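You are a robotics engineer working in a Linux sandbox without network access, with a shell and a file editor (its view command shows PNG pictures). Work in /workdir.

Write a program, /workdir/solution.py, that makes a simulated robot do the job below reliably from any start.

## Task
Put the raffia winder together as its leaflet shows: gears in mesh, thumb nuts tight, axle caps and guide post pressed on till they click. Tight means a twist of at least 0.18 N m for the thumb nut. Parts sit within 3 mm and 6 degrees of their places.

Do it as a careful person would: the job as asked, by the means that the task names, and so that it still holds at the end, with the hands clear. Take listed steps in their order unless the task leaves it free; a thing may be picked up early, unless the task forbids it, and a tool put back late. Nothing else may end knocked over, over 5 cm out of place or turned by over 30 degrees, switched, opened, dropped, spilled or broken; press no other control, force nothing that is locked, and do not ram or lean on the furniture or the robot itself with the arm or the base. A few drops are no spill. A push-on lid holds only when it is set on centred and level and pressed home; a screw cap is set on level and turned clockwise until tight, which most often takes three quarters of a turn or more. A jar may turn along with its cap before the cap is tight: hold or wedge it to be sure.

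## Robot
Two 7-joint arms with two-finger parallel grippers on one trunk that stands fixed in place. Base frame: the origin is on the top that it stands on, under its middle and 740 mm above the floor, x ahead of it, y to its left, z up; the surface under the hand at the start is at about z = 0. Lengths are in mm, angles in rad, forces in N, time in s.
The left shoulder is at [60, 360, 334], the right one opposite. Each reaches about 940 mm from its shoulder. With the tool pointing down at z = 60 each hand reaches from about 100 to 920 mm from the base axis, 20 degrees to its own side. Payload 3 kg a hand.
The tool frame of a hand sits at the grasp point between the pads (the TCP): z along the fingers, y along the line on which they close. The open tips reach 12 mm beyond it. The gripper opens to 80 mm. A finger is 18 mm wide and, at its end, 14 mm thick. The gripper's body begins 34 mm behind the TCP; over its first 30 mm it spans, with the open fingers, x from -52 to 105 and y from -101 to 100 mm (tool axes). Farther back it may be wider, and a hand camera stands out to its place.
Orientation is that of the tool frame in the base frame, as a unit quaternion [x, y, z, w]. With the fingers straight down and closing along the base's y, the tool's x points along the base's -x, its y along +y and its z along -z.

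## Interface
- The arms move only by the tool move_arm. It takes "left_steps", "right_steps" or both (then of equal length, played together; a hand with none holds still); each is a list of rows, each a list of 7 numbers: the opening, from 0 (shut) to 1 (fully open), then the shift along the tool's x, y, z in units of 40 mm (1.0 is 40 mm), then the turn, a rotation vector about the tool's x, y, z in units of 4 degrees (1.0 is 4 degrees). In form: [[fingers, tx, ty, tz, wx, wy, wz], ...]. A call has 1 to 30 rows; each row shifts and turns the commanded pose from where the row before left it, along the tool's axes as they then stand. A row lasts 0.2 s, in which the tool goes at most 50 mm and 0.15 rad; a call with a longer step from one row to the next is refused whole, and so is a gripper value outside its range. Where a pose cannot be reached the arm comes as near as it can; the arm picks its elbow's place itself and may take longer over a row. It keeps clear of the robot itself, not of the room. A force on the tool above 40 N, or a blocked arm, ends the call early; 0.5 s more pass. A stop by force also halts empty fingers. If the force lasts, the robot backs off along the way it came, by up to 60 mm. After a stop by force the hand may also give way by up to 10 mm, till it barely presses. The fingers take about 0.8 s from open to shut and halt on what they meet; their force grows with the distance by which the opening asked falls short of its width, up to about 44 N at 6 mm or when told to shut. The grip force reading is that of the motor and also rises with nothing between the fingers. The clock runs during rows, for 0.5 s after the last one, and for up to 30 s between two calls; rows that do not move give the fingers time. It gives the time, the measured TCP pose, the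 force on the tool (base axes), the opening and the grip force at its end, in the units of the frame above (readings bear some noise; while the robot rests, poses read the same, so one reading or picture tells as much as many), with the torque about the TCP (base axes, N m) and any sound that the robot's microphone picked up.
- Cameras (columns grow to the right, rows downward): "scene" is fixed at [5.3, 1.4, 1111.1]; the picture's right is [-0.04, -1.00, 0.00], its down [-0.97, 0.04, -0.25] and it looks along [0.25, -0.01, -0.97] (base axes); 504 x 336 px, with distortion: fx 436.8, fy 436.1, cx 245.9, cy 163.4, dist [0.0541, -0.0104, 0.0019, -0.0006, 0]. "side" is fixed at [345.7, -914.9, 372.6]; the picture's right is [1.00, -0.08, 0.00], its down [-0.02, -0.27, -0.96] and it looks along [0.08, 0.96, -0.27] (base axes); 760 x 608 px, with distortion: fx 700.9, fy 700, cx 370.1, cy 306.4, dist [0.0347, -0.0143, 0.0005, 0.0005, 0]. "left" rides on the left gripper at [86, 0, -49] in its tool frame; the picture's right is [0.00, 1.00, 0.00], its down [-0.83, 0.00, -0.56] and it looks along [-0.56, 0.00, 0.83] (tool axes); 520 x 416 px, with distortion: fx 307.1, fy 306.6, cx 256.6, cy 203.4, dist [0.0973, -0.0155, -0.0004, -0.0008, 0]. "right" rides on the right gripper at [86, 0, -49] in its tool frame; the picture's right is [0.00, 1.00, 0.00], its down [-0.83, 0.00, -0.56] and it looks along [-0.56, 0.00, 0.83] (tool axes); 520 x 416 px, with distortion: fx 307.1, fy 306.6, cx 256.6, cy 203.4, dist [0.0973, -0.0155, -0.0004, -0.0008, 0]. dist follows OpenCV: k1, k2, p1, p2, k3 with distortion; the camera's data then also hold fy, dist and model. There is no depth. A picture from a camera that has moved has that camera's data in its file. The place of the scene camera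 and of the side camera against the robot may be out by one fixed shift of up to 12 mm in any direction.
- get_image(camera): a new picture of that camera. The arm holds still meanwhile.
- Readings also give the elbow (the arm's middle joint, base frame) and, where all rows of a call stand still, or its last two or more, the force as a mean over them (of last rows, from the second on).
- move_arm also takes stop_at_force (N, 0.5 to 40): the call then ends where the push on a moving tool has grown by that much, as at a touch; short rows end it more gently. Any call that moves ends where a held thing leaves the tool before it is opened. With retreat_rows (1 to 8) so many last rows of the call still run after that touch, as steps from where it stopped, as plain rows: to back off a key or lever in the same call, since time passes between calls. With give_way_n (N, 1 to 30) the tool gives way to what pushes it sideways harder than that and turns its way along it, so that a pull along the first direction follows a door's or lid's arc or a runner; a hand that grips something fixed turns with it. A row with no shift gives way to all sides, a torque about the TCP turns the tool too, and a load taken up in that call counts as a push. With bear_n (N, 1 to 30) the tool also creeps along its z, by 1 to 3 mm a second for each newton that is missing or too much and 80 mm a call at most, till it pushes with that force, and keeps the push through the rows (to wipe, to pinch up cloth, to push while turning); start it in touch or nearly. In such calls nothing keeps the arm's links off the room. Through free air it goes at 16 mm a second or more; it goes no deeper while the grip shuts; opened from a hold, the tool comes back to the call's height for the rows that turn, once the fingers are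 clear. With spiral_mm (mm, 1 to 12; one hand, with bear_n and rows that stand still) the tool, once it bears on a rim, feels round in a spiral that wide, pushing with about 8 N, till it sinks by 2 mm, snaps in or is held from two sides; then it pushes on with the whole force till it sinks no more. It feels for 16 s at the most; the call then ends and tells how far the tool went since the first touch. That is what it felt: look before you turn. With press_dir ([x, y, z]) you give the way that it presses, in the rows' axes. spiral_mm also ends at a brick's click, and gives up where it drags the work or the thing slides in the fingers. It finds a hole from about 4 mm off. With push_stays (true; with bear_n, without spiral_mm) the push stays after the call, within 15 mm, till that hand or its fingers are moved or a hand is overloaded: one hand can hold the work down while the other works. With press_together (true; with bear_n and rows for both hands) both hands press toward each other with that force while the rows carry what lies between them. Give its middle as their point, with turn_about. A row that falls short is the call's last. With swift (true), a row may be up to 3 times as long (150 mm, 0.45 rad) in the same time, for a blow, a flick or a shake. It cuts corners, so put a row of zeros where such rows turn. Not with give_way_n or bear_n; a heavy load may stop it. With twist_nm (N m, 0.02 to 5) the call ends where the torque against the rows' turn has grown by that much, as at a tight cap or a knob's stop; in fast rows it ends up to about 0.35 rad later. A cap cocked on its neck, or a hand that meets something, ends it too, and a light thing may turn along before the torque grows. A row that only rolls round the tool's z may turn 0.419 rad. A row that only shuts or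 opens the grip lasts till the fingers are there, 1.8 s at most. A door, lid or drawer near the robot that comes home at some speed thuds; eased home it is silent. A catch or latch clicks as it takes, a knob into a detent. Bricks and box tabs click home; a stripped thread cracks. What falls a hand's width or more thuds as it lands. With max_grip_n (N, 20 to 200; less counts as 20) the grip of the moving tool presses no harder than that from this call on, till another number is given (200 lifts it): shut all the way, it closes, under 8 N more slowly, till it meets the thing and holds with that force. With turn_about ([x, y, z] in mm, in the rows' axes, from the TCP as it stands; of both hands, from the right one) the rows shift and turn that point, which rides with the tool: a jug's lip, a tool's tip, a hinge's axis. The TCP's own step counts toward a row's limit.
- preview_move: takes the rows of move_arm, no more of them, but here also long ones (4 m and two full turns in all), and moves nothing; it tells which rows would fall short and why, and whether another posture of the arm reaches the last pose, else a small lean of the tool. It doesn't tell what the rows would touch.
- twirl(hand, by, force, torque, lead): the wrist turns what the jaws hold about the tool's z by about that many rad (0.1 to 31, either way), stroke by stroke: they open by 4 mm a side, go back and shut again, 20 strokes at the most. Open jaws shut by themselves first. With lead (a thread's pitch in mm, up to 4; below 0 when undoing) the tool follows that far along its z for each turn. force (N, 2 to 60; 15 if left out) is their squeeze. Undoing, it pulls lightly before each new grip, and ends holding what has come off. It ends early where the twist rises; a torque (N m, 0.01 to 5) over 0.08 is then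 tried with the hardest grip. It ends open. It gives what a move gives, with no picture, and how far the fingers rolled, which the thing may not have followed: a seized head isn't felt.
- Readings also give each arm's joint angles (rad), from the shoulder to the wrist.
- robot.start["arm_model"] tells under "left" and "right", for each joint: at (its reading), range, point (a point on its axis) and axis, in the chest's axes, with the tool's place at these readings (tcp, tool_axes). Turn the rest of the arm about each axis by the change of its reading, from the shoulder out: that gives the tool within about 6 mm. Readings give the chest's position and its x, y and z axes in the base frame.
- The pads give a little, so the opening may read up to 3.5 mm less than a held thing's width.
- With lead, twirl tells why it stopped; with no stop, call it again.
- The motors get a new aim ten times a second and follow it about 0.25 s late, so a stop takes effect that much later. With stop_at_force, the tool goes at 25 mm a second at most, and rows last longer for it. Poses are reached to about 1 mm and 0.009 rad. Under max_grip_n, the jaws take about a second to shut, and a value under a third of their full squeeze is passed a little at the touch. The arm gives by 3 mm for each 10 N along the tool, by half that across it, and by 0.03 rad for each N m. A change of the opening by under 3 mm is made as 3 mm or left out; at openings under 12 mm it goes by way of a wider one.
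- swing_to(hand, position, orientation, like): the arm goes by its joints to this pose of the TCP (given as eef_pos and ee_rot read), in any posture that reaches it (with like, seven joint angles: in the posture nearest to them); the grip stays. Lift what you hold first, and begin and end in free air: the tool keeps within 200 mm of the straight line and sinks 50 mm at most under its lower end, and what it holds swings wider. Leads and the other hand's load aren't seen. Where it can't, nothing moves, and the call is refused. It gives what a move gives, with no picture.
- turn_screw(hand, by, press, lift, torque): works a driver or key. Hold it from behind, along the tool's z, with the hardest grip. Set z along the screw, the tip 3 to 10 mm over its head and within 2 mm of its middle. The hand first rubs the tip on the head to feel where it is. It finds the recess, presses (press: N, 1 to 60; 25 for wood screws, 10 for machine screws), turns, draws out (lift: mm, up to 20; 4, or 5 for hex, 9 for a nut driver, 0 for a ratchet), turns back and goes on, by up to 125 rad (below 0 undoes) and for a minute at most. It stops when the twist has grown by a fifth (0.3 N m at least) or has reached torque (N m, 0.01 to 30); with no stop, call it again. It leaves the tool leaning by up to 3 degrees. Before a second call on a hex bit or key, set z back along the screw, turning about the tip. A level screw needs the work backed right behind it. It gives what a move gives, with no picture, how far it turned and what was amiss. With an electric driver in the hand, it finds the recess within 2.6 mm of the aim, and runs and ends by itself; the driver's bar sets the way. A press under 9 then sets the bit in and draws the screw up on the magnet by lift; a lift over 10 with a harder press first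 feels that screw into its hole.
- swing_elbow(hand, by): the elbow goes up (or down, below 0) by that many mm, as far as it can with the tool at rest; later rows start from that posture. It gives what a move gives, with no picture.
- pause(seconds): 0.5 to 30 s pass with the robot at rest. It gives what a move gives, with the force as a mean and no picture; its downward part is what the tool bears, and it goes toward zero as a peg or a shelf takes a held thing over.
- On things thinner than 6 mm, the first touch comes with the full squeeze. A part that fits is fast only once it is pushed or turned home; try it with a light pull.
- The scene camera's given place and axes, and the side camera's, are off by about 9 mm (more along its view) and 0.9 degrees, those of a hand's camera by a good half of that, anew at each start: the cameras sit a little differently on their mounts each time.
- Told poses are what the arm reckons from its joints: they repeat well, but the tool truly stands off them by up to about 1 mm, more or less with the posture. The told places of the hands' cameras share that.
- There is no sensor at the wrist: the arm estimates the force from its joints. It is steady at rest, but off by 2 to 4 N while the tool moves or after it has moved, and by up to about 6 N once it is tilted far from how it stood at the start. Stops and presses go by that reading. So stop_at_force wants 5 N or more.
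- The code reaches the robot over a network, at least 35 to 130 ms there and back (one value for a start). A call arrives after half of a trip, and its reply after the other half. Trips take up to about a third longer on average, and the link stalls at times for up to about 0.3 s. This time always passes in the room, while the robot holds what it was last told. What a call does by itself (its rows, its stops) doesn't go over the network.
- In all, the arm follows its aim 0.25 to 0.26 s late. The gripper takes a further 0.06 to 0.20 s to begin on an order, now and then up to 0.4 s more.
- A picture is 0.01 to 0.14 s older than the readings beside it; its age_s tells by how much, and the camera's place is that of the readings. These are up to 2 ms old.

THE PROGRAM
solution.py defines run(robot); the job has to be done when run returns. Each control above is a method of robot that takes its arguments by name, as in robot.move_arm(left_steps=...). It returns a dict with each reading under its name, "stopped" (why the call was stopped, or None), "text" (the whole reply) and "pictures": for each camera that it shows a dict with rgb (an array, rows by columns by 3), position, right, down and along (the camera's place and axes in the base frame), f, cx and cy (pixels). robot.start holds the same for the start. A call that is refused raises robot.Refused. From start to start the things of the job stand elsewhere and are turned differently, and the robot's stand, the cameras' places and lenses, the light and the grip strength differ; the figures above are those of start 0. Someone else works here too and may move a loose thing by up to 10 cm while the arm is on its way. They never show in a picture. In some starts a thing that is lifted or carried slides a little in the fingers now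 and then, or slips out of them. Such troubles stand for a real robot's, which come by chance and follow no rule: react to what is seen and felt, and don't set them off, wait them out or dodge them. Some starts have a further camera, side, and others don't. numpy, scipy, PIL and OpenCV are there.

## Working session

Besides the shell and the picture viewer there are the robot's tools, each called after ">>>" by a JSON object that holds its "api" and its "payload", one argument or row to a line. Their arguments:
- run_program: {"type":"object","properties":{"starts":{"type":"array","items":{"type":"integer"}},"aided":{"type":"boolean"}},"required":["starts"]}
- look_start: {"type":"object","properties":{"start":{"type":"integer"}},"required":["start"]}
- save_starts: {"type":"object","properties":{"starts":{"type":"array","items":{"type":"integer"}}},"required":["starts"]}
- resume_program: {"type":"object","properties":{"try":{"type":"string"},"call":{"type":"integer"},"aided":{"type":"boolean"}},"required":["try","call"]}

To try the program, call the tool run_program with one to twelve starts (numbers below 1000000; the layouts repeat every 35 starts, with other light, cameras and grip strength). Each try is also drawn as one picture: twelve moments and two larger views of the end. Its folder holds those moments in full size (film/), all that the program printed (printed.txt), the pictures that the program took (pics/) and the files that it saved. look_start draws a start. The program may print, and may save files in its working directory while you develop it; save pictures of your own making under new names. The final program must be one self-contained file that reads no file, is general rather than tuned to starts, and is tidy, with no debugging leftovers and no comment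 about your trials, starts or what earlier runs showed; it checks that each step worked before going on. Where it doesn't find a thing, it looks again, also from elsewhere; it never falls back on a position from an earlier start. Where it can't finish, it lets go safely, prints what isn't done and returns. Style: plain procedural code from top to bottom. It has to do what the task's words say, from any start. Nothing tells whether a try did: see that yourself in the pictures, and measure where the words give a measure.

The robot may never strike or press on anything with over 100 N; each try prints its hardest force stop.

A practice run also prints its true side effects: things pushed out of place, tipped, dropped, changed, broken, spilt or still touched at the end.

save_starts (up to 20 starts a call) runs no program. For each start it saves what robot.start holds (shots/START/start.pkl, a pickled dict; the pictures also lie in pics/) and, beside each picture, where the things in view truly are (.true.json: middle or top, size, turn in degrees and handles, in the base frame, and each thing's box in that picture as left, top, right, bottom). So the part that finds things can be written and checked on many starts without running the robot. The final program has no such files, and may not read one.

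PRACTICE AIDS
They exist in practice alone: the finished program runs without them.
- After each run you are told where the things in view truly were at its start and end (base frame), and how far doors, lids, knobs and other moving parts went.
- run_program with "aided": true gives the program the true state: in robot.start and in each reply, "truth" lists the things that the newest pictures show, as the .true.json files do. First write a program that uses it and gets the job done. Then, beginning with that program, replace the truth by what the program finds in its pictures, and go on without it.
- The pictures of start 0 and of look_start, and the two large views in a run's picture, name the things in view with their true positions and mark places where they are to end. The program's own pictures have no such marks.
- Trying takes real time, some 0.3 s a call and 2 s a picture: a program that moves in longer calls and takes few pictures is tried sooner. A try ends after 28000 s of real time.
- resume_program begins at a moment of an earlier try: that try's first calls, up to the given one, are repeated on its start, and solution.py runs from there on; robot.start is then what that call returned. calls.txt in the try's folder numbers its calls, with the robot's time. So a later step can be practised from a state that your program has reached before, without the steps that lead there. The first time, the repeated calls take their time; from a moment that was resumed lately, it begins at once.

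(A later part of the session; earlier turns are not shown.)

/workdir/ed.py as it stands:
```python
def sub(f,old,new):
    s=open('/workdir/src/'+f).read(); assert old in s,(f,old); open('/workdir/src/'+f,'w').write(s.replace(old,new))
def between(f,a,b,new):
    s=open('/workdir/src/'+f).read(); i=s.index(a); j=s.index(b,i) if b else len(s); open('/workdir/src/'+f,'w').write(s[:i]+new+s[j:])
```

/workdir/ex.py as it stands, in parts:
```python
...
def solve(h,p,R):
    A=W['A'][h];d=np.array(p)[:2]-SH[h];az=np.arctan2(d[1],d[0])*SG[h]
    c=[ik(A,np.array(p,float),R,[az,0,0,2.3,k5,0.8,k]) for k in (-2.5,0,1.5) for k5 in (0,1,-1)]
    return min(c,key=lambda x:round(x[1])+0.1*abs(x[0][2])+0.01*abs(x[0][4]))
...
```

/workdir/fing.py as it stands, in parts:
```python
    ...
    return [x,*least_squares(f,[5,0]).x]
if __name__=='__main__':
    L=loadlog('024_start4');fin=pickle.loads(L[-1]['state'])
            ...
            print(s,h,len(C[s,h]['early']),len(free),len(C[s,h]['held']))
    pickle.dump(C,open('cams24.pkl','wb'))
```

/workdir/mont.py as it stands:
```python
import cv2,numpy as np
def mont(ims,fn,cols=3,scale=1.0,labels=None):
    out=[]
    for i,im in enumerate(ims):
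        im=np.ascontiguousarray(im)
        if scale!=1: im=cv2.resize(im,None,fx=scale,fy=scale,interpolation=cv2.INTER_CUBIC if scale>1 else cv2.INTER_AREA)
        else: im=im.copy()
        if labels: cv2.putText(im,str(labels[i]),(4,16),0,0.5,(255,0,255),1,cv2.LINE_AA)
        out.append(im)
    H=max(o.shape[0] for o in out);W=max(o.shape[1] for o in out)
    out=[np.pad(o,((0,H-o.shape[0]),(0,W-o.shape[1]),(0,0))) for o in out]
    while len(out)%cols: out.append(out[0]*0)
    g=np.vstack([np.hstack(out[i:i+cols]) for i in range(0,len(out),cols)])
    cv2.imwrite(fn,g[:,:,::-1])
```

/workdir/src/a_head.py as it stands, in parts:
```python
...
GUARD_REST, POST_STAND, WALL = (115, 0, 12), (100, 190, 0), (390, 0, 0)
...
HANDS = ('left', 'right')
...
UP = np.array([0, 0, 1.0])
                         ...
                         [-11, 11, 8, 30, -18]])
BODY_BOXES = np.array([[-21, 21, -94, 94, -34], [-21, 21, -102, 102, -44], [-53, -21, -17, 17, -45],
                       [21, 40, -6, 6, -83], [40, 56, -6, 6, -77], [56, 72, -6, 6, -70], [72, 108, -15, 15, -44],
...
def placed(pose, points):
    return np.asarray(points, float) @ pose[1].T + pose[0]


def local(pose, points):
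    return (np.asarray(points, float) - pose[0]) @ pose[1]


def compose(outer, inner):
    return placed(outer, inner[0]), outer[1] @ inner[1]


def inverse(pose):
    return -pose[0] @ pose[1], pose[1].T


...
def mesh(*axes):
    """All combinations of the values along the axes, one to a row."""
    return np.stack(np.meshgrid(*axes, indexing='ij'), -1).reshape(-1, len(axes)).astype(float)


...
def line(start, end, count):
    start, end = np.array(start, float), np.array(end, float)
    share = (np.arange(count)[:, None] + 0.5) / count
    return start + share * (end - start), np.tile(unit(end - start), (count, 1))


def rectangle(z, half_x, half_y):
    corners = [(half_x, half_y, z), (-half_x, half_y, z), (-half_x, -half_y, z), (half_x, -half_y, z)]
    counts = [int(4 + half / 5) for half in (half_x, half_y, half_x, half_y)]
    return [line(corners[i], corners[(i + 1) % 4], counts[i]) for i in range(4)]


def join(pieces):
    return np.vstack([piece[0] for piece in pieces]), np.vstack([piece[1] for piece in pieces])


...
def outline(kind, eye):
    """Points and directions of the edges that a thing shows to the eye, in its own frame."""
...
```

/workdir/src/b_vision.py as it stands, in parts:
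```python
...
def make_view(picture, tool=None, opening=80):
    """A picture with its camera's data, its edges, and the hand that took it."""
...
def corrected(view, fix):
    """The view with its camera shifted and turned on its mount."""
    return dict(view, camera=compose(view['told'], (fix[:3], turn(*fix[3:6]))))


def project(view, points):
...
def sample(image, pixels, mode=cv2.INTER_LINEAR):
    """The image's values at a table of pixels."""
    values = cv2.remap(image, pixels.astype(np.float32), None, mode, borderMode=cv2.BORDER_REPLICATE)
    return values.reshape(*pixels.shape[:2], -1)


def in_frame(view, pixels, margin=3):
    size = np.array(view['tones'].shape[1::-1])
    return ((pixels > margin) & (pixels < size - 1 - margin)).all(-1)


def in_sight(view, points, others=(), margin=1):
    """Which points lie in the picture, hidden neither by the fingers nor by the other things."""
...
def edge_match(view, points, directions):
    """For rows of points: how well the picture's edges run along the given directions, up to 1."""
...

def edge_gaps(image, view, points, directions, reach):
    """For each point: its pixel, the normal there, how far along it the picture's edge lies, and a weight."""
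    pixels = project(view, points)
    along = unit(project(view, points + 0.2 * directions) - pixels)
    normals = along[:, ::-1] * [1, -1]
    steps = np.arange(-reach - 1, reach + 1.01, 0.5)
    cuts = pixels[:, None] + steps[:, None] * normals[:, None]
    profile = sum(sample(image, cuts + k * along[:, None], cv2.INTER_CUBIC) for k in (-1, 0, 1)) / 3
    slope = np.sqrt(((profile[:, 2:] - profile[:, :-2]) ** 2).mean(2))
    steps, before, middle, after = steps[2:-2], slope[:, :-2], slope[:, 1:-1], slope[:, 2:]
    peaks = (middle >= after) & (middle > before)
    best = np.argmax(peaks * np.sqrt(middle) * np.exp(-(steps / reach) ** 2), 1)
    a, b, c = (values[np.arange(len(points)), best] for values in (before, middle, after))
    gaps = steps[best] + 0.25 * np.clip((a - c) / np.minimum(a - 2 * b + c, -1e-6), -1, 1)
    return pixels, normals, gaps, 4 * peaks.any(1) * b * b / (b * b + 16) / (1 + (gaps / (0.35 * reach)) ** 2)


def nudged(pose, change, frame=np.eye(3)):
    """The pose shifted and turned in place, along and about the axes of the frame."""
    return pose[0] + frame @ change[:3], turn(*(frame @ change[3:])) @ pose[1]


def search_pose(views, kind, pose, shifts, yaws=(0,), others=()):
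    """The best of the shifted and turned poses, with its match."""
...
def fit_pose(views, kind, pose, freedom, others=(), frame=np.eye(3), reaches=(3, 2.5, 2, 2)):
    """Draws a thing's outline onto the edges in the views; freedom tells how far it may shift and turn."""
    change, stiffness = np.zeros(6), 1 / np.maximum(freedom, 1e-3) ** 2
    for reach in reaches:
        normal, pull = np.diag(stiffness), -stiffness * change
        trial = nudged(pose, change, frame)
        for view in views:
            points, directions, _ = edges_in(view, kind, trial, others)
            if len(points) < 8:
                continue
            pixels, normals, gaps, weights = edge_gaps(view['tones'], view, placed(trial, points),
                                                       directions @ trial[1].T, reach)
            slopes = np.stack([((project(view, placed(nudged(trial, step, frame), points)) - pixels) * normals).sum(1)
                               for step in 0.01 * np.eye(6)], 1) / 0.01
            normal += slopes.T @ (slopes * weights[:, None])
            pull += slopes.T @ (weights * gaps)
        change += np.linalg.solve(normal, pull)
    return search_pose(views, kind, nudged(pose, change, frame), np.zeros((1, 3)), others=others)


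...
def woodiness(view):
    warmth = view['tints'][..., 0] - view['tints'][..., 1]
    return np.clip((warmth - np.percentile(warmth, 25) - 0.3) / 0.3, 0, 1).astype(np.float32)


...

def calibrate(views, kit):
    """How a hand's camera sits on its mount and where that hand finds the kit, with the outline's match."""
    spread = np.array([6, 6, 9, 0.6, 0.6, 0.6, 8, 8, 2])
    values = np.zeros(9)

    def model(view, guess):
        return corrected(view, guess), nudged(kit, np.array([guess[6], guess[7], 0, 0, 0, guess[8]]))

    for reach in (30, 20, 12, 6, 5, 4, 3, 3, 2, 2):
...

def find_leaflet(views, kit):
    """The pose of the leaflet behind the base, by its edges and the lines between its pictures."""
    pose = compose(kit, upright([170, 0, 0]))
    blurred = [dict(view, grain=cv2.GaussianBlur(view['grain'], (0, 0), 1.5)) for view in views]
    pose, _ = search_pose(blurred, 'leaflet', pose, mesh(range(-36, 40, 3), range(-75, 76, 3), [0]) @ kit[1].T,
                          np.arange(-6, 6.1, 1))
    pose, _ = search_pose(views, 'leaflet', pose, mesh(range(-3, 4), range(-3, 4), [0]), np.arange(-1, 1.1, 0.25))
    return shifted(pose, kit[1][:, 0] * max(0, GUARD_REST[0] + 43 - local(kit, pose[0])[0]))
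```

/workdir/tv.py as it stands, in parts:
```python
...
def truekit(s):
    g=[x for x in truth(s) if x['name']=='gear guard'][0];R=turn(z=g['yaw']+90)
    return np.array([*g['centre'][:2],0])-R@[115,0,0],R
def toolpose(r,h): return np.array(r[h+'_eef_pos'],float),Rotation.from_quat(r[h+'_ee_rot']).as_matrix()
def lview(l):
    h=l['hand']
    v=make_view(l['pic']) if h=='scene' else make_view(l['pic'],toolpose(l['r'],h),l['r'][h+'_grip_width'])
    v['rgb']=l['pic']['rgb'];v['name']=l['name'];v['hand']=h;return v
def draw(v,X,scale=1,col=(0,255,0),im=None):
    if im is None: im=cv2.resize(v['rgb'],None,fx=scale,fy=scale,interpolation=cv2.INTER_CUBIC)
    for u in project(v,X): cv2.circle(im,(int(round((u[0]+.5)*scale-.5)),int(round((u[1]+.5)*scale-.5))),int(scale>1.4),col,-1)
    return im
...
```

```bash
cd /workdir && export OMP_NUM_THREADS=1 OPENBLAS_NUM_THREADS=1 && cat > fing2.py <<'EOF'
from tv import *
C=pickle.load(open('cams24.pkl','rb'))
E0=np.array([[[8.75,1,9.7],[8.75,13,9.7]],[[8.75,9.3,9],[8.75,9.3,-4.5]],[[8.75,14.3,7.5],[8.75,14.3,-4.5]],[[7.5,8.4,-5.3],[-7.5,8.4,-5.3]],
 [[-8.75,1,-5.3],[-8.75,7.5,-5.3]],[[-8.75,0,0.5],[-8.75,0,-4.5]],[[8.75,16.2,-6.2],[8.75,21,-13]],[[-8.75,9,-6.5],[-8.75,12,-13]]])
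def fedges(E,opening):
    p,d=join([line(a,b,8) for a,b in E]);p=p+[0,opening/2,0]
    return np.vstack([p,p*[1,-1,1]]),np.vstack([d,d*[1,-1,1]])
def mk(l,c):
    h=l['hand'];v=make_view(l['pic'],opening=l['r'][h+'_grip_width']);v['tool']=compose(v['told'],inverse(c['mount']));v['rgb']=l['pic']['rgb'];v['hand']=h;return v
def base_terms(views,kit,values,reach,sig=(0.3,0.04)):
    def model(view, guess): return corrected(view, guess), nudged(kit, np.array([guess[6], guess[7], 0, 0, 0, guess[8]]))
    normal,pull=np.zeros((9,9)),np.zeros(9);errs=[]
    for view in views:
        seen, pose = model(view, values)
        eye = local(pose, seen['camera'][0])
        guard = outline('guard', eye - GUARD_REST)
        points, directions = join([outline('base', eye), (guard[0] + GUARD_REST, guard[1])])
        pixels, normals, gaps, weights = edge_gaps(view['tones'], seen, placed(pose, points), directions @ pose[1].T, reach)
        weights *= in_sight(seen, placed(pose, points), margin=3)
        moved = [model(view, values + step) for step in 0.01 * np.eye(9)]
        slopes = np.stack([((project(v, placed(p, points)) - pixels) * normals).sum(1) for v, p in moved], 1) / 0.01
        own, own_pull = slopes.T @ (slopes * weights[:, None]), slopes.T @ (weights * gaps)
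        inv=np.linalg.inv(own[:6, :6] + np.diag(1 / np.repeat(sig, 3) ** 2))
        share = own[:, :6] @ inv
        normal += own - share @ own[:6]; pull += own_pull - share @ own_pull[:6];errs.append(inv@own_pull[:6])
    return normal,pull,np.array(errs)
def finger_terms(view,values,E,reach):
    def px(val,E): 
        p,d=fedges(E,view['opening']);return project(corrected(view,val),placed(view['tool'],p))
    p,d=fedges(E,view['opening']);seen=corrected(view,values)
    pixels,normals,gaps,weights=edge_gaps(view['tones'],seen,placed(view['tool'],p),d@view['tool'][1].T,reach)
    weights*=in_frame(view,pixels)
    J=[((px(values+s,E)-pixels)*normals).sum(1)/0.01 for s in 0.01*np.eye(9)]
    G=[((px(values,E+s.reshape(E.shape))-pixels)*normals).sum(1)/0.01 for s in 0.01*np.eye(E.size)]
    return np.array(J).T,np.array(G).T,gaps,weights
if __name__=='__main__':
    cams=[]
    for (s,h),c in C.items():
        V=[mk(l,c) for l in c['early']]
        close=[v for v in V if np.linalg.norm(local(c['kit'],v['told'][0])[:2])<300 and v['told'][0][2]<300]
        cams.append(dict(key=(s,h),c=c,V=V,close=close,F=V[:4]+[mk(l,c) for l in c['free'][:4]],val=np.r_[c['fix'],0,0,0]))
    print([len(c['close']) for c in cams])
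    E=E0.copy();spread=np.array([6, 6, 9, 0.6, 0.6, 0.6, 8, 8, 2]);sE=np.tile([0.2,1.5,1.5],E.size//3)
    for it,reach in enumerate((8,6,5,4,3,2.5,2,2)):
        n=len(cams)*9;N=np.zeros((n+E.size,)*2);P=np.zeros(n+E.size);res=[]
        N[n:,n:]+=np.diag(1/sE**2);P[n:]-=(E-E0).ravel()/sE**2
        for i,c in enumerate(cams):
            sl=slice(9*i,9*i+9)
            a,b,errs=base_terms(c['close'],c['c']['kit'],c['val'],max(reach,3) if it<5 else 2.5,(0.5,0.08));c['errs']=errs
            N[sl,sl]+=a+np.diag(1/spread**2);P[sl]+=b-c['val']/spread**2
            for v in c['F']:
                J,G,g,w=finger_terms(v,c['val'],E,reach);w=w/len(c['F'])
                N[sl,sl]+=J.T@(J*w[:,None]);N[sl,n:]+=J.T@(G*w[:,None]);N[n:,sl]+=G.T@(J*w[:,None]);N[n:,n:]+=G.T@(G*w[:,None])
                P[sl]+=J.T@(w*g);P[n:]+=G.T@(w*g);res.append(g)
        d=np.linalg.solve(N,P)
        for i,c in enumerate(cams): c['val']=c['val']+d[9*i:9*i+9]
        E=E+d[n:].reshape(E.shape)
        print(reach,np.median(np.abs(res),0).reshape(2,-1,8).mean((0,2)))
    print(E.reshape(-1,6))
    for c in cams:
        s,h=c['key'];k=truekit(s);kit=nudged(c['c']['kit'],np.array([c['val'][6],c['val'][7],0,0,0,c['val'][8]]))
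        print(c['key'],'dfix',c['val'][:6]-c['c']['fix'],'kit err old',(c['c']['kit'][0]-k[0])[:2],'new',(kit[0]-k[0])[:2],'viewerr',c['errs'].std(0))
    pickle.dump((E,{c['key']:c['val'] for c in cams}),open('fing.pkl','wb'))
EOF
time python fing2.py
```

```text
[5, 5, 5, 5, 5, 6, 5, 5, 5, 5, 5, 5, 6, 4, 5, 5, 5, 5, 5, 5, 5, 5, 5, 5]
8 [0.88 1.29 1.33 1.41 0.89 1.28 1.35 1.78]
6 [0.4  0.2  0.31 0.19 0.24 0.25 0.49 0.62]
5 [0.37 0.18 0.27 0.18 0.22 0.22 0.32 0.5 ]
4 [0.34 0.18 0.25 0.18 0.18 0.21 0.29 0.47]
3 [0.33 0.17 0.25 0.17 0.17 0.19 0.28 0.43]
2.5 [0.33 0.17 0.25 0.16 0.17 0.18 0.27 0.42]
2 [0.32 0.16 0.25 0.16 0.16 0.17 0.26 0.42]
2 [0.32 0.16 0.24 0.15 0.16 0.17 0.26 0.41]
[[  8.25   1.54   9.98   8.48  13.29  10.09]
 [  8.82   9.31   9.02   8.89   9.32  -4.45]
 [  8.81  14.27   7.5    8.81  14.37  -4.5 ]
 [  7.5    7.91  -5.95  -7.5    7.92  -5.93]
 [ -8.68   0.99  -5.37  -8.67   7.48  -5.54]
 [ -8.68  -0.01   0.49  -8.69   0.07  -4.51]
 [  8.97  15.71  -6.03   9.21  19.86 -12.71]
 [ -8.91   8.37  -6.77  -8.95  11.71 -13.07]]
(1, 'left') dfix [-0.28  0.61  0.58  0.04  0.03 -0.12] kit err old [-0.76  0.57] new [-0.2   0.25] viewerr [0.13 0.09 0.17 0.03 0.02 0.02]
(1, 'right') dfix [-0.22  0.52  0.99 -0.   -0.12  0.  ] kit err old [-0.46  0.64] new [ 0.22 -0.27] viewerr [0.08 0.05 0.08 0.03 0.03 0.01]
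(2, 'left') dfix [ 1.39  1.07  2.64 -0.17  0.08 -0.11] kit err old [-2.06 -1.75] new [ 0.36 -0.58] viewerr [0.19 0.23 0.1  0.04 0.04 0.02]
(2, 'right') dfix [-0.11 -0.17  0.21 -0.03 -0.09  0.15] kit err old [-0.06  0.25] new [ 0.11 -0.12] viewerr [0.12 0.12 0.16 0.07 0.03 0.03]
(3, 'left') dfix [-0.24  0.61  0.7   0.    0.01  0.03] kit err old [-0.54  0.57] new [0.11 0.13] viewerr [0.26 0.2  0.1  0.02 0.04 0.02]
(3, 'right') dfix [ 0.1   0.01 -0.24 -0.01 -0.   -0.  ] kit err old [ 0.23 -0.04] new [0.15 0.05] viewerr [0.14 0.1  0.07 0.03 0.01 0.02]
(4, 'left') dfix [ 0.34  0.03 -0.59  0.01 -0.02 -0.04] kit err old [1.15 0.01] new [0.81 0.36] viewerr [0.15 0.06 0.14 0.03 0.05 0.04]
(4, 'right') dfix [-0.34  0.36  0.12  0.02  0.01 -0.01] kit err old [-0.35 -0.12] new [-0.06 -0.08] viewerr [0.05 0.24 0.05 0.06 0.03 0.02]
(5, 'left') dfix [ 0.53  2.15  2.14  0.02  0.04 -0.19] kit err old [-1.47 -0.47] new [0.67 0.25] viewerr [0.14 0.17 0.21 0.01 0.03 0.02]
(5, 'right') dfix [ 0.29 -0.16  0.03 -0.02  0.01 -0.02] kit err old [-0.08 -0.08] new [-0.14  0.13] viewerr [0.18 0.13 0.13 0.01 0.03 0.02]
(6, 'left') dfix [-0.73  0.26 -0.18 -0.    0.07 -0.09] kit err old [-0.34  0.42] new [-0.35  0.15] viewerr [0.12 0.09 0.23 0.03 0.02 0.03]
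(6, 'right') dfix [-0.15 -0.28  0.05 -0.01  0.04 -0.07] kit err old [ 0.14 -0.21] new [ 0.05 -0.26] viewerr [0.07 0.07 0.13 0.02 0.02 0.02]
(7, 'left') dfix [ 0.35 -0.6  -0.7   0.03  0.02 -0.05] kit err old [ 0.28 -0.23] new [0.15 0.68] viewerr [0.23 0.19 0.13 0.08 0.06 0.03]
(7, 'right') dfix [-0.18  0.37  0.23  0.01 -0.03  0.04] kit err old [-0.63  0.19] new [-0.45  0.08] viewerr [0.12 0.17 0.02 0.04 0.02 0.02]
(8, 'left') dfix [ 2.61 -0.16  2.98 -0.34 -0.11 -0.05] kit err old [-2.4  -1.51] new [-0.36 -0.06] viewerr [0.18 0.27 0.15 0.01 0.02 0.03]
(8, 'right') dfix [-0.05  0.1  -0.51  0.   -0.04  0.07] kit err old [-0.24  0.75] new [-0.41  0.59] viewerr [0.14 0.13 0.09 0.04 0.02 0.03]
(9, 'left') dfix [-0.75  0.06  0.05 -0.    0.06 -0.16] kit err old [-0.04  0.17] new [-0.04 -0.1 ] viewerr [0.11 0.19 0.27 0.01 0.03 0.02]
(9, 'right') dfix [ 0.34 -0.04  0.43  0.   -0.09  0.19] kit err old [-0.87 -0.41] new [-0.53 -0.3 ] viewerr [0.08 0.22 0.1  0.05 0.08 0.06]
(10, 'left') dfix [-0.73 -0.08  0.01  0.01 -0.03  0.06] kit err old [-0.15  0.6 ] new [-0.32  0.08] viewerr [0.1  0.16 0.25 0.02 0.05 0.03]
(10, 'right') dfix [ 0.28  0.41 -0.22  0.01 -0.05  0.17] kit err old [0.35 0.1 ] new [0.45 0.15] viewerr [0.08 0.18 0.1  0.03 0.02 0.02]
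(11, 'left') dfix [ 0.56  0.5   0.87  0.03 -0.07  0.09] kit err old [-1.19 -0.07] new [-0.53 -0.27] viewerr [0.17 0.18 0.19 0.05 0.04 0.03]
(11, 'right') dfix [-0.28  0.02  0.02 -0.    0.06 -0.08] kit err old [0.39 1.04] new [0.4  0.97] viewerr [0.11 0.08 0.24 0.04 0.03 0.03]
(12, 'left') dfix [ 0.23  0.02  0.75  0.01 -0.01  0.01] kit err old [-0.73  0.27] new [-0.35  0.35] viewerr [0.1  0.1  0.06 0.04 0.04 0.03]
(12, 'right') dfix [-0.56 -0.22 -0.48 -0.    0.03 -0.08] kit err old [0.26 0.34] new [ 0.02 -0.08] viewerr [0.18 0.17 0.13 0.04 0.02 0.03]
real	0m28.094s
user	0m25.741s
sys	0m2.343s
```

```bash
cd /workdir && export OMP_NUM_THREADS=1 OPENBLAS_NUM_THREADS=1 && cat > t.py <<'EOF'
from ed import *
sub('a_head.py','''BODY_BOXES =''','''# The ends of the edges that a finger shows to the hand's camera.
FINGER_EDGES = [((8.3, 1.5, 10), (8.5, 13.3, 10.1)), ((8.8, 9.3, 9), (8.9, 9.3, -4.5)),
                ((8.8, 14.3, 7.5), (8.8, 14.3, -4.5)), ((7.5, 7.9, -5.9), (-7.5, 7.9, -5.9)),
                ((-8.7, 1, -5.4), (-8.7, 7.5, -5.5)), ((-8.7, 0, 0.5), (-8.7, 0, -4.5))]
BODY_BOXES =''')
between('b_vision.py','def calibrate(views, kit):','def find_leaflet(','''def softened(view, blur):
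    return dict(view, grain=cv2.GaussianBlur(view['grain'], (0, 0), blur))


def finger_edges(view):
    """Points and directions of the edges that the two fingers show to their camera."""
    points, directions = join([line(*edge, 8) for edge in FINGER_EDGES])
    points = points + [0, view['opening'] / 2, 0]
    points, directions = join([(points, directions), (points * [1, -1, 1], directions * [1, -1, 1])])
    return placed(view['tool'], points), directions @ view['tool'][1].T


def camera_shift(views):
    """Roughly how far a hand's camera is shifted on its mount, by where its pictures show the fingers."""
    shifts, match = mesh(*[np.arange(-18, 19, 1.5)] * 2, range(-24, 25, 3)), 0
    for view in views[:3]:
        points, directions = finger_edges(view)
        match += edge_match(softened(view, 2), points - (shifts @ view['told'][1].T)[:, None], directions)
    return shifts[match.argmax()]


def calibrate(views, kit):
    """How a hand's camera sits on its mount and where that hand finds the kit, with the outline's match."""
    spread = np.array([6, 6, 9, 0.6, 0.6, 0.6, 8, 8, 2])
    values = np.append(camera_shift(views), np.zeros(6))

    def kit_at(guess):
        return nudged(kit, np.array([guess[6], guess[7], 0, 0, 0, guess[8]]))

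    def equations(image, view, points_at, directions, reach, shown):
        seen = corrected(view, values)
        pixels, normals, gaps, weights = edge_gaps(image, seen, points_at(values), directions, reach)
        slopes = np.stack([((project(corrected(view, guess), points_at(guess)) - pixels) * normals).sum(1)
                           for guess in values + 0.01 * np.eye(9)], 1) / 0.01
        return slopes.T @ (slopes * (weights * shown)[:, None]), slopes.T @ (weights * shown * gaps)

    for reach in (30, 20, 12, 6, 5, 4, 3, 3, 2, 2):
        normal, pull, pose = np.diag(1 / spread ** 2), -values / spread ** 2, kit_at(values)
        for view in views:
            eye = local(pose, corrected(view, values)['camera'][0])
            if reach > 5:
                points, directions = join(rectangle(18, 42, 185))
                points[(np.cross(directions, UP) * (eye - points)).sum(1) > 0, 2] = 0
                image = 90 * woodiness(view)
            else:
                guard = outline('guard', eye - GUARD_REST)
                points, directions = join([outline('base', eye), (guard[0] + GUARD_REST, guard[1])])
                image = view['tones']
            own, own_pull = equations(image, view, lambda guess: placed(kit_at(guess), points), directions @ pose[1].T,
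                                      reach, in_sight(corrected(view, values), placed(pose, points), margin=3))
            # Each view's told pose has a small error of its own, which is eliminated here.
            share = own[:, :6] @ np.linalg.inv(own[:6, :6] + np.diag(1 / np.repeat([0.5, 0.08], 3) ** 2))
            points, directions = finger_edges(view)
            fingers, fingers_pull = equations(view['tones'], view, lambda guess: points, directions, min(reach, 5),
                                              in_frame(view, project(corrected(view, values), points)) / len(views))
            normal += own - share @ own[:6] + fingers
            pull += own_pull - share @ own_pull[:6] + fingers_pull
        values += np.linalg.solve(normal, pull)
    match = search_pose([corrected(view, values) for view in views], 'base', kit_at(values), np.zeros((1, 3)))[1]
    return values[:6], kit_at(values), match


''')
sub('b_vision.py',"""    blurred = [dict(view, grain=cv2.GaussianBlur(view['grain'], (0, 0), 1.5)) for view in views]
""","""    blurred = [softened(view, 1.5) for view in views]
""")
EOF
python t.py && cat > t1.py <<'EOF'
from fing2 import *
E,VAL=pickle.load(open('fing.pkl','rb'));out={}
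rng=np.random.default_rng(0)
for (s,h),c in C.items():
    V=[mk(l,c) for l in c['early']]
    close=[v for v in V if np.linalg.norm(local(c['kit'],v['told'][0])[:2])<300 and v['told'][0][2]<300]
    k=truekit(s);t0=time.time()
    k0=nudged(k,np.r_[rng.normal(0,4,2),0,0,0,rng.normal(0,1)])
    fix,kit,m=calibrate(close,k0)
    fm=np.mean([edge_match(corrected(v,fix),finger_edges(v)[0][None],finger_edges(v)[1]) for v in close])
    print(s,h[0],'init',camera_shift(close)-fix[:3],'vs BA',fix-VAL[s,h][:6],'kit',(kit[0]-k[0])[:2],round(m,2),round(fm,2),round(time.time()-t0,1))
    out[s,h]=fix,kit
pickle.dump(out,open('fix24.pkl','wb'))
EOF
python t1.py
```

```text
1 l init [1.91 0.14 1.28] vs BA [-0.02  0.04  0.09 -0.    0.01  0.  ] kit [-0.11  0.21] 0.64 0.86 1.3
1 r init [ 0.51 -0.22 -0.37] vs BA [-0.13 -0.    0.06 -0.    0.04 -0.05] kit [ 0.26 -0.27] 0.66 0.86 1.1
2 l init [-1.37 -0.9   0.84] vs BA [ 0.03  0.03  0.03  0.02 -0.02 -0.02] kit [ 0.53 -0.75] 0.63 0.84 1.0
2 r init [ 0.84  0.36 -0.73] vs BA [-0.02  0.01  0.03  0.01  0.02  0.02] kit [ 0.12 -0.14] 0.63 0.76 1.1
3 l init [-0.42  0.51 -0.27] vs BA [ 0.1  -0.    0.05 -0.01 -0.04  0.03] kit [0.13 0.14] 0.61 0.86 1.1
3 r init [ 0.2  -0.35 -0.45] vs BA [-2.42 -1.24 -3.91  0.2   0.01  0.03] kit [-3.64 -0.62] 0.34 0.38 1.3
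4 l init [-1.26  1.31 -1.41] vs BA [ 0.08  0.02  0.07 -0.   -0.02  0.01] kit [0.87 0.37] 0.64 0.84 1.2
4 r init [-0.54  0.54  0.15] vs BA [-0.03 -0.    0.06 -0.01  0.01 -0.  ] kit [-0.01 -0.06] 0.64 0.83 1.1
5 l init [0.38 0.33 0.61] vs BA [-0.58 -0.16  0.13 -0.09  0.24 -0.16] kit [2.63 0.35] 0.43 0.37 1.1
5 r init [0.93 0.09 0.5 ] vs BA [-0.    0.01  0.06 -0.    0.   -0.01] kit [-0.11  0.15] 0.65 0.83 1.1
6 l init [ 0.77 -0.29 -0.52] vs BA [-0.08 -0.01  0.09  0.01  0.03 -0.04] kit [-0.32  0.16] 0.67 0.4 1.1
6 r init [ 0.3   0.29 -1.28] vs BA [ 0.05  0.01  0.07 -0.   -0.02  0.02] kit [ 0.09 -0.25] 0.66 0.84 1.1
7 l init [ 0.93 -0.65 -1.22] vs BA [-0.02 -0.07  0.06 -0.03 -0.   -0.03] kit [0.12 0.61] 0.62 0.84 1.1
7 r init [-0.65  1.13  0.16] vs BA [-0.04  0.01  0.06 -0.    0.01 -0.01] kit [-0.39  0.05] 0.65 0.88 1.0
8 l init [-0.23 -0.04 -0.06] vs BA [-0.04  0.04  0.04  0.01  0.01 -0.02] kit [-0.33 -0.08] 0.66 0.84 1.0
8 r init [ 0.1  -0.05  0.26] vs BA [-0.12 -0.06 -0.   -0.03  0.03 -0.03] kit [-0.41  0.61] 0.64 0.85 1.0
9 l init [-0.55  0.16 -0.5 ] vs BA [-0.11  0.02  0.07 -0.01  0.04 -0.04] kit [ 0.03 -0.13] 0.62 0.82 1.0
9 r init [-0.38  0.58  1.26] vs BA [ 0.01  0.04  0.08 -0.   -0.   -0.01] kit [-0.47 -0.27] 0.61 0.81 1.0
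10 l init [-0.24 -0.26 -0.59] vs BA [-0.2   0.03  0.08 -0.01  0.07 -0.05] kit [-0.18  0.03] 0.65 0.87 1.0
10 r init [-1.3  -0.44 -0.2 ] vs BA [ 0.06 -0.01  0.08  0.   -0.03  0.05] kit [0.49 0.13] 0.65 0.34 1.0
11 l init [0.66 0.19 0.85] vs BA [ 0.06  0.05  0.09  0.   -0.03  0.01] kit [-0.38 -0.41] 0.63 0.85 1.0
11 r init [-1.9   0.01 -0.62] vs BA [-0.05  0.01  0.07  0.    0.01 -0.01] kit [0.45 0.96] 0.66 0.67 1.0
12 l init [-0.03 -0.69 -0.48] vs BA [-0.24 -0.    0.05 -0.01  0.07 -0.07] kit [-0.26  0.37] 0.65 0.84 1.2
12 r init [ 0.14 -0.62 -1.1 ] vs BA [-0.06 -0.02  0.02 -0.01  0.02 -0.01] kit [ 0.02 -0.08] 0.64 0.85 1.1
```

```bash
cd /workdir && export OMP_NUM_THREADS=1 OPENBLAS_NUM_THREADS=1 && cat > t.py <<'EOF'
from ed import *
between('b_vision.py','def calibrate(views, kit):','def find_leaflet(','''def calibrate(views, kit):
    """How a hand's camera sits on its mount and where that hand finds the kit, with the outline's match."""
    spread = np.array([6, 6, 9, 0.6, 0.6, 0.6, 8, 8, 2])
    values = np.append(camera_shift(views), np.zeros(6))
    kit, _ = search_pose([softened(corrected(view, values), 2) for view in views], 'base', kit,
                         mesh(range(-24, 25, 2), range(-24, 25, 2), [0]), np.arange(-4, 4.1, 0.5))

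    def kit_at(guess):
        return nudged(kit, np.array([guess[6], guess[7], 0, 0, 0, guess[8]]))

    def equations(view, points_at, directions, reach, shown):
        pixels, normals, gaps, weights = edge_gaps(corrected(view, values), points_at(values), directions, reach)
        slopes = np.stack([((project(corrected(view, guess), points_at(guess)) - pixels) * normals).sum(1)
                           for guess in values + 0.01 * np.eye(9)], 1) / 0.01
        return slopes.T @ (slopes * (weights * shown)[:, None]), slopes.T @ (weights * shown * gaps)

    for reach in (6, 6, 5, 4, 3, 3, 2, 2):
        normal, pull, pose = np.diag(1 / spread ** 2), -values / spread ** 2, kit_at(values)
        for view in views:
            seen = corrected(view, values)
            eye = local(pose, seen['camera'][0])
            guard = outline('guard', eye - GUARD_REST)
            points, directions = join([outline('base', eye), (guard[0] + GUARD_REST, guard[1])])
            own, own_pull = equations(view, lambda guess: placed(kit_at(guess), points), directions @ pose[1].T,
                                      reach, in_sight(seen, placed(pose, points), margin=3))
            points, directions = finger_edges(view)
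            fingers, fingers_pull = equations(view, lambda guess: points, directions, reach,
                                              in_frame(view, project(seen, points)) / len(views))
            # Each view's told pose has a small error of its own, which is eliminated here.
            share = own[:, :6] @ np.linalg.inv(own[:6, :6] + np.diag(1 / np.repeat([0.5, 0.08], 3) ** 2))
            normal += own - share @ own[:6] + fingers
            pull += own_pull - share @ own_pull[:6] + fingers_pull
        values += np.linalg.solve(normal, pull)
    match = search_pose([corrected(view, values) for view in views], 'base', kit_at(values), np.zeros((1, 3)))[1]
    return values[:6], kit_at(values), match


''')
sub('b_vision.py','def edge_gaps(image, view,','def edge_gaps(view,')
sub('b_vision.py',"sum(sample(image, cuts","sum(sample(view['tones'], cuts")
sub('b_vision.py',"""edge_gaps(view['tones'], view, placed(trial, points),
                                                       directions @ trial[1].T, reach)""","edge_gaps(view, placed(trial, points), directions @ trial[1].T, reach)")
EOF
python t.py && sed -i 's/rng.normal(0,4,2),0,0,0,rng.normal(0,1)/rng.normal(0,7,2),0,0,0,rng.normal(0,1.3)/' t1.py && python t1.py | cut -c1-5,32-
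```

```text
1 l i [-0.    0.05  0.09  0.   -0.    0.01] kit [-0.13  0.22] 0.65 0.86 2.7
1 r i BA [-0.12  0.    0.05 -0.    0.04 -0.04] kit [ 0.25 -0.28] 0.66 0.86 2.6
2 l i BA [-0.02  0.01  0.03  0.01  0.   -0.03] kit [ 0.4  -0.64] 0.64 0.84 2.6
2 r i BA [-0.02  0.01  0.03  0.01  0.02  0.02] kit [ 0.13 -0.13] 0.63 0.76 2.5
3 l i BA [ 0.1  -0.01  0.06 -0.01 -0.04  0.03] kit [0.13 0.15] 0.61 0.86 2.5
3 r i BA [-0.73 -1.99 -3.31 -0.28 -0.89  0.15] kit [-3.04 -2.98] 0.35 0.39 2.8
4 l i BA [ 0.07  0.02  0.07 -0.   -0.01  0.01] kit [0.86 0.37] 0.64 0.84 2.4
4 r i BA [-0.03 -0.    0.06 -0.02  0.01 -0.  ] kit [-0.02 -0.05] 0.63 0.83 2.6
5 l i BA [-0.04 -0.04  0.03 -0.    0.02 -0.02] kit [0.67 0.27] 0.65 0.37 2.5
5 r i [-0.    0.01  0.06 -0.01  0.   -0.01] kit [-0.11  0.15] 0.65 0.83 2.5
6 l i BA [-0.09 -0.01  0.09  0.01  0.03 -0.04] kit [-0.32  0.17] 0.67 0.4 2.4
6 r i BA [ 0.05  0.01  0.07 -0.   -0.02  0.02] kit [ 0.1  -0.24] 0.66 0.84 2.7
7 l i BA [-0.03 -0.06  0.05 -0.02  0.01 -0.04] kit [0.15 0.73] 0.61 0.84 2.7
7 r i BA [-0.04  0.01  0.06 -0.    0.01 -0.01] kit [-0.41  0.05] 0.65 0.88 2.1
8 l i BA [-0.03  0.03  0.04  0.01  0.01 -0.01] kit [-0.35 -0.08] 0.66 0.84 2.4
8 r i BA [-0.1  -0.05 -0.   -0.03  0.02 -0.03] kit [-0.4   0.59] 0.64 0.85 2.5
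9 l i BA [-0.1   0.02  0.07 -0.01  0.04 -0.03] kit [ 0.02 -0.13] 0.62 0.82 2.4
9 r i BA [ 0.01  0.04  0.08  0.    0.   -0.01] kit [-0.47 -0.26] 0.61 0.81 2.5
10 l s BA [-0.2   0.03  0.08 -0.01  0.07 -0.05] kit [-0.18  0.04] 0.65 0.87 2.5
10 r s BA [ 0.06 -0.01  0.08  0.   -0.02  0.04] kit [0.49 0.13] 0.65 0.34 2.5
11 l A [ 0.01  0.03  0.1  -0.   -0.01  0.  ] kit [-0.49 -0.39] 0.63 0.85 2.5
11 r s BA [-0.05  0.01  0.07  0.    0.01 -0.01] kit [0.45 0.96] 0.66 0.67 2.6
12 l s BA [-0.21  0.    0.05 -0.    0.06 -0.06] kit [-0.32  0.36] 0.65 0.84 2.7
12 r s BA [-0.06 -0.02  0.02 -0.01  0.02 -0.01] kit [ 0.03 -0.08] 0.65 0.85 2.5
```

```bash
cd /workdir && cat > t1.py <<'EOF'
from fing2 import *
E,VAL=pickle.load(open('fing.pkl','rb'));F=pickle.load(open('fix24.pkl','rb'))
ims=[]
for key in [(3,'right'),(5,'left'),(6,'left'),(10,'right')]:
    c=C[key];v=mk(c['early'][0],c)
    im=draw(corrected(v,VAL[key]),finger_edges(v)[0],1.5)
    im=draw(corrected(v,F[key][0]),finger_edges(v)[0],1.5,(255,0,0),im)
    ims.append(im[400:]);print(key,VAL[key][:6],local(v['tool'],corrected(v,VAL[key])['camera'][0]),v['lens'][:4])
mont(ims,'v/a.png',2)
EOF
python t1.py
```

```text
(3, 'right') [ 2.21  1.59 10.36 -0.08  0.07 -0.08] [ 78.66   2.27 -40.02] (307.1, 306.6, 256.6, 203.4)
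(5, 'left') [ 0.2  -7.68  8.26 -0.21  0.07  0.22] [ 88.11   0.67 -38.15] (307.1, 306.6, 256.6, 203.4)
(6, 'left') [ 0.81 -4.2   9.44  0.06  0.02 -0.52] [ 84.36   1.42 -38.94] (307.1, 306.6, 256.6, 203.4)
(10, 'right') [-4.76 -5.55  9.11  0.49 -0.14  0.49] [ 85.36  -4.86 -36.75] (307.1, 306.6, 256.6, 203.4)
```

View /workdir/v/a.png

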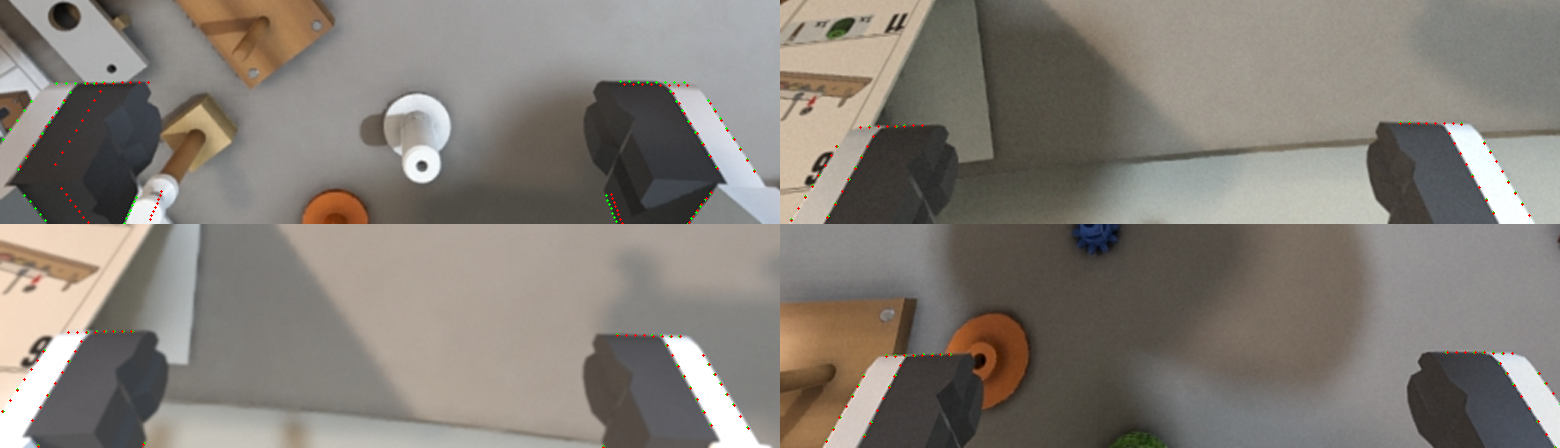

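```bash
cd /workdir && export OMP_NUM_THREADS=1 OPENBLAS_NUM_THREADS=1 && cat > t.py <<'EOF'
from ed import *
between('b_vision.py','def camera_shift(views):','def calibrate(','''def camera_shift(views):
    """Roughly how far a hand's camera is shifted on its mount, by where its pictures show the fingers."""
    view = softened(dict(views[0], grain=np.mean([view['grain'] for view in views], 0)), 1.5)
    points, directions = finger_edges(view)
    layers = [mesh(range(-18, 19), range(-18, 19), [depth]) for depth in range(-24, 25)]
    matches = [edge_match(view, points - (shifts @ view['told'][1].T)[:, None], directions) for shifts in layers]
    return np.vstack(layers)[np.argmax(matches)]


''')
EOF
python t.py && cat > t1.py <<'EOF'
from fing2 import *
E,VAL=pickle.load(open('fing.pkl','rb'));out={}
rng=np.random.default_rng(1)
for (s,h),c in C.items():
    V=[mk(l,c) for l in c['early']]
    close=[v for v in V if np.linalg.norm(local(c['kit'],v['told'][0])[:2])<300 and v['told'][0][2]<300]
    k=truekit(s);t0=time.time()
    k0=nudged(k,np.r_[rng.normal(0,7,2),0,0,0,rng.normal(0,1.3)])
    fix,kit,m=calibrate(close,k0)
    print(s,h[0],'vs BA',np.abs(fix-VAL[s,h][:6]).max().round(2),'kit',(kit[0]-k[0])[:2],round(m,2),round(time.time()-t0,1),end=' | ')
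    out[s,h]=fix,kit
pickle.dump(out,open('fix24.pkl','wb'))
EOF
python t1.py
```

```text
1 l vs BA 0.09 kit [-0.13  0.22] 0.65 3.4 | 1 r vs BA 0.12 kit [ 0.25 -0.28] 0.66 2.4 | 2 l vs BA 0.03 kit [ 0.39 -0.62] 0.64 2.4 | 2 r vs BA 0.03 kit [ 0.13 -0.13] 0.63 2.4 | 3 l vs BA 0.12 kit [0.12 0.14] 0.61 2.3 | 3 r vs BA 0.08 kit [0.2  0.04] 0.65 2.6 | 4 l vs BA 0.08 kit [0.87 0.36] 0.64 2.3 | 4 r vs BA 0.06 kit [-0.02 -0.05] 0.63 2.2 | 5 l vs BA 0.04 kit [0.66 0.27] 0.65 2.1 | 5 r vs BA 0.06 kit [-0.11  0.15] 0.65 2.1 | 6 l vs BA 3.36 kit [-2.67 -2.11] 0.31 2.1 | 6 r vs BA 0.07 kit [ 0.1  -0.24] 0.66 2.1 | 7 l vs BA 0.06 kit [0.15 0.71] 0.61 2.4 | 7 r vs BA 0.06 kit [-0.41  0.06] 0.65 1.8 | 8 l vs BA 0.04 kit [-0.35 -0.08] 0.66 2.1 | 8 r vs BA 0.11 kit [-0.41  0.59] 0.64 2.2 | 9 l vs BA 0.11 kit [ 0.02 -0.13] 0.62 2.2 | 9 r vs BA 0.08 kit [-0.47 -0.27] 0.61 2.3 | 10 l vs BA 0.2 kit [-0.2   0.04] 0.65 2.2 | 10 r vs BA 0.08 kit [0.5  0.13] 0.65 2.3 | 11 l vs BA 0.1 kit [-0.5  -0.39] 0.63 2.2 | 11 r vs BA 0.07 kit [0.45 0.96] 0.66 2.2 | 12 l vs BA 0.22 kit [-0.31  0.37] 0.65 2.2 | 12 r vs BA 0.06 kit [ 0.03 -0.08] 0.65 2.2 | 
```

```bash
cd /workdir && export OMP_NUM_THREADS=1 OPENBLAS_NUM_THREADS=1 && cat > t.py <<'EOF'
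from ed import *
between('b_vision.py','def finger_edges(view):','def calibrate(','''def on_fingers(view, lines):
    """Points and directions along the given lines of both fingers, in the base frame."""
    points, directions = join([line(*ends, 8) for ends in lines])
    points = points + [0, view['opening'] / 2, 0]
    points, directions = join([(points, directions), (points * [1, -1, 1], directions * [1, -1, 1])])
    return placed(view['tool'], points), directions @ view['tool'][1].T


def camera_shift(views):
    """Roughly how far a hand's camera is shifted on its mount, by the edges, dark pads and light backs of the fingers."""
    view = softened(dict(views[0], grain=np.mean([view['grain'] for view in views], 0)), 1.5)
    light = np.mean([view['tints'][..., 2] for view in views], 0)
    points, directions = on_fingers(view, FINGER_EDGES)
    pad, back = (on_fingers(view, [((8.8, y, 8), (8.8, y, 0))])[0] for y in (7, 11.8))
    layers, matches = [mesh(range(-18, 19), range(-18, 19), [depth]) for depth in range(-24, 25)], []
    for shifts in layers:
        shifts = (shifts @ view['told'][1].T)[:, None]
        contrast = sample(light, project(view, back - shifts)) - sample(light, project(view, pad - shifts))
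        matches.append(edge_match(view, points - shifts, directions) + np.clip(contrast, -0.5, 0.5).mean((1, 2)))
    return np.vstack(layers)[np.argmax(matches)]


''')
sub('b_vision.py',"points, directions = finger_edges(view)","points, directions = on_fingers(view, FINGER_EDGES)")
EOF
python t.py && python t1.py; cat > t.py <<'EOF'
from tv import *
# every start picture: is the finger search sound?
import glob
res=[]
for s in range(35):
    st=pickle.load(open(f'shots/{s}/start.pkl','rb'))
    for h in HANDS:
        v=make_view(st['pictures'][h],toolpose(st,h),st[h+'_grip_width'])
        sh=camera_shift([v]);c=corrected(v,np.r_[sh,0,0,0]);p,d=on_fingers(v,FINGER_EDGES);ok=in_frame(v,project(c,p))
        res.append((s,h[0],sh,round(ok.mean(),2),round(float(edge_match(c,p[ok][None],d[ok])[0]),2),local(v['tool'],c['camera'][0])))
print(np.array([r[5] for r in res]).min(0),np.array([r[5] for r in res]).max(0),np.array([r[2] for r in res]).min(0),np.array([r[2] for r in res]).max(0))
for r in res:
    if r[3]<0.5 or r[4]<0.6: print(r)
EOF
python t.py
```

```text
1 l vs BA 0.09 kit [-0.13  0.22] 0.65 3.2 | 1 r vs BA 0.12 kit [ 0.25 -0.28] 0.66 2.5 | 2 l vs BA 0.03 kit [ 0.39 -0.62] 0.64 2.5 | 2 r vs BA 0.03 kit [ 0.13 -0.13] 0.63 2.5 | 3 l vs BA 0.12 kit [0.12 0.14] 0.61 2.5 | 3 r vs BA 0.08 kit [0.2  0.04] 0.65 3.0 | 4 l vs BA 0.08 kit [0.87 0.36] 0.64 2.5 | 4 r vs BA 0.06 kit [-0.02 -0.05] 0.63 2.4 | 5 l vs BA 0.04 kit [0.66 0.27] 0.65 2.4 | 5 r vs BA 0.06 kit [-0.11  0.15] 0.65 2.5 | 6 l vs BA 0.09 kit [-0.31  0.17] 0.67 2.4 | 6 r vs BA 0.07 kit [ 0.1  -0.24] 0.66 2.4 | 7 l vs BA 0.06 kit [0.15 0.71] 0.61 2.8 | 7 r vs BA 0.06 kit [-0.41  0.06] 0.65 2.1 | 8 l vs BA 0.04 kit [-0.35 -0.08] 0.66 2.5 | 8 r vs BA 0.11 kit [-0.41  0.59] 0.64 2.5 | 9 l vs BA 0.11 kit [ 0.02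 -0.13] 0.62 2.4 | 9 r vs BA 0.08 kit [-0.47 -0.27] 0.61 2.5 | 10 l vs BA 0.2 kit [-0.2   0.04] 0.65 2.4 | 10 r vs BA 0.08 kit [0.5  0.13] 0.65 2.4 | 11 l vs BA 0.1 kit [-0.5  -0.39] 0.63 2.2 | 11 r vs BA 0.07 kit [0.45 0.96] 0.66 2.3 | 12 l vs BA 0.22 kit [-0.31  0.37] 0.65 2.3 | 12 r vs BA 0.06 kit [ 0.03 -0.08] 0.65 2.3 | [ 77.38  -6.11 -59.22] [ 95.79   6.64 -35.76] [ -6.  -7. -14.] [ 7.  9. 13.]
(3, 'l', array([2., 7., 3.]), np.float64(1.0), 0.46, array([ 79.52,   2.1 , -50.83]))
(10, 'r', array([-6., -6., 10.]), np.float64(0.41), 0.65, array([ 85.23,  -6.1 , -35.76]))
(13, 'r', array([ 0., -3., -1.]), np.float64(1.0), 0.55, array([ 88.74,  -0.  , -47.04]))
(16, 'r', array([ 7., -5.,  9.]), np.float64(0.41), 0.64, array([ 84.76,   6.64, -37.46]))
(28, 'l', array([-1., -5., 11.]), np.float64(0.49), 0.68, array([ 83.93,  -1.14, -37.8 ]))
```

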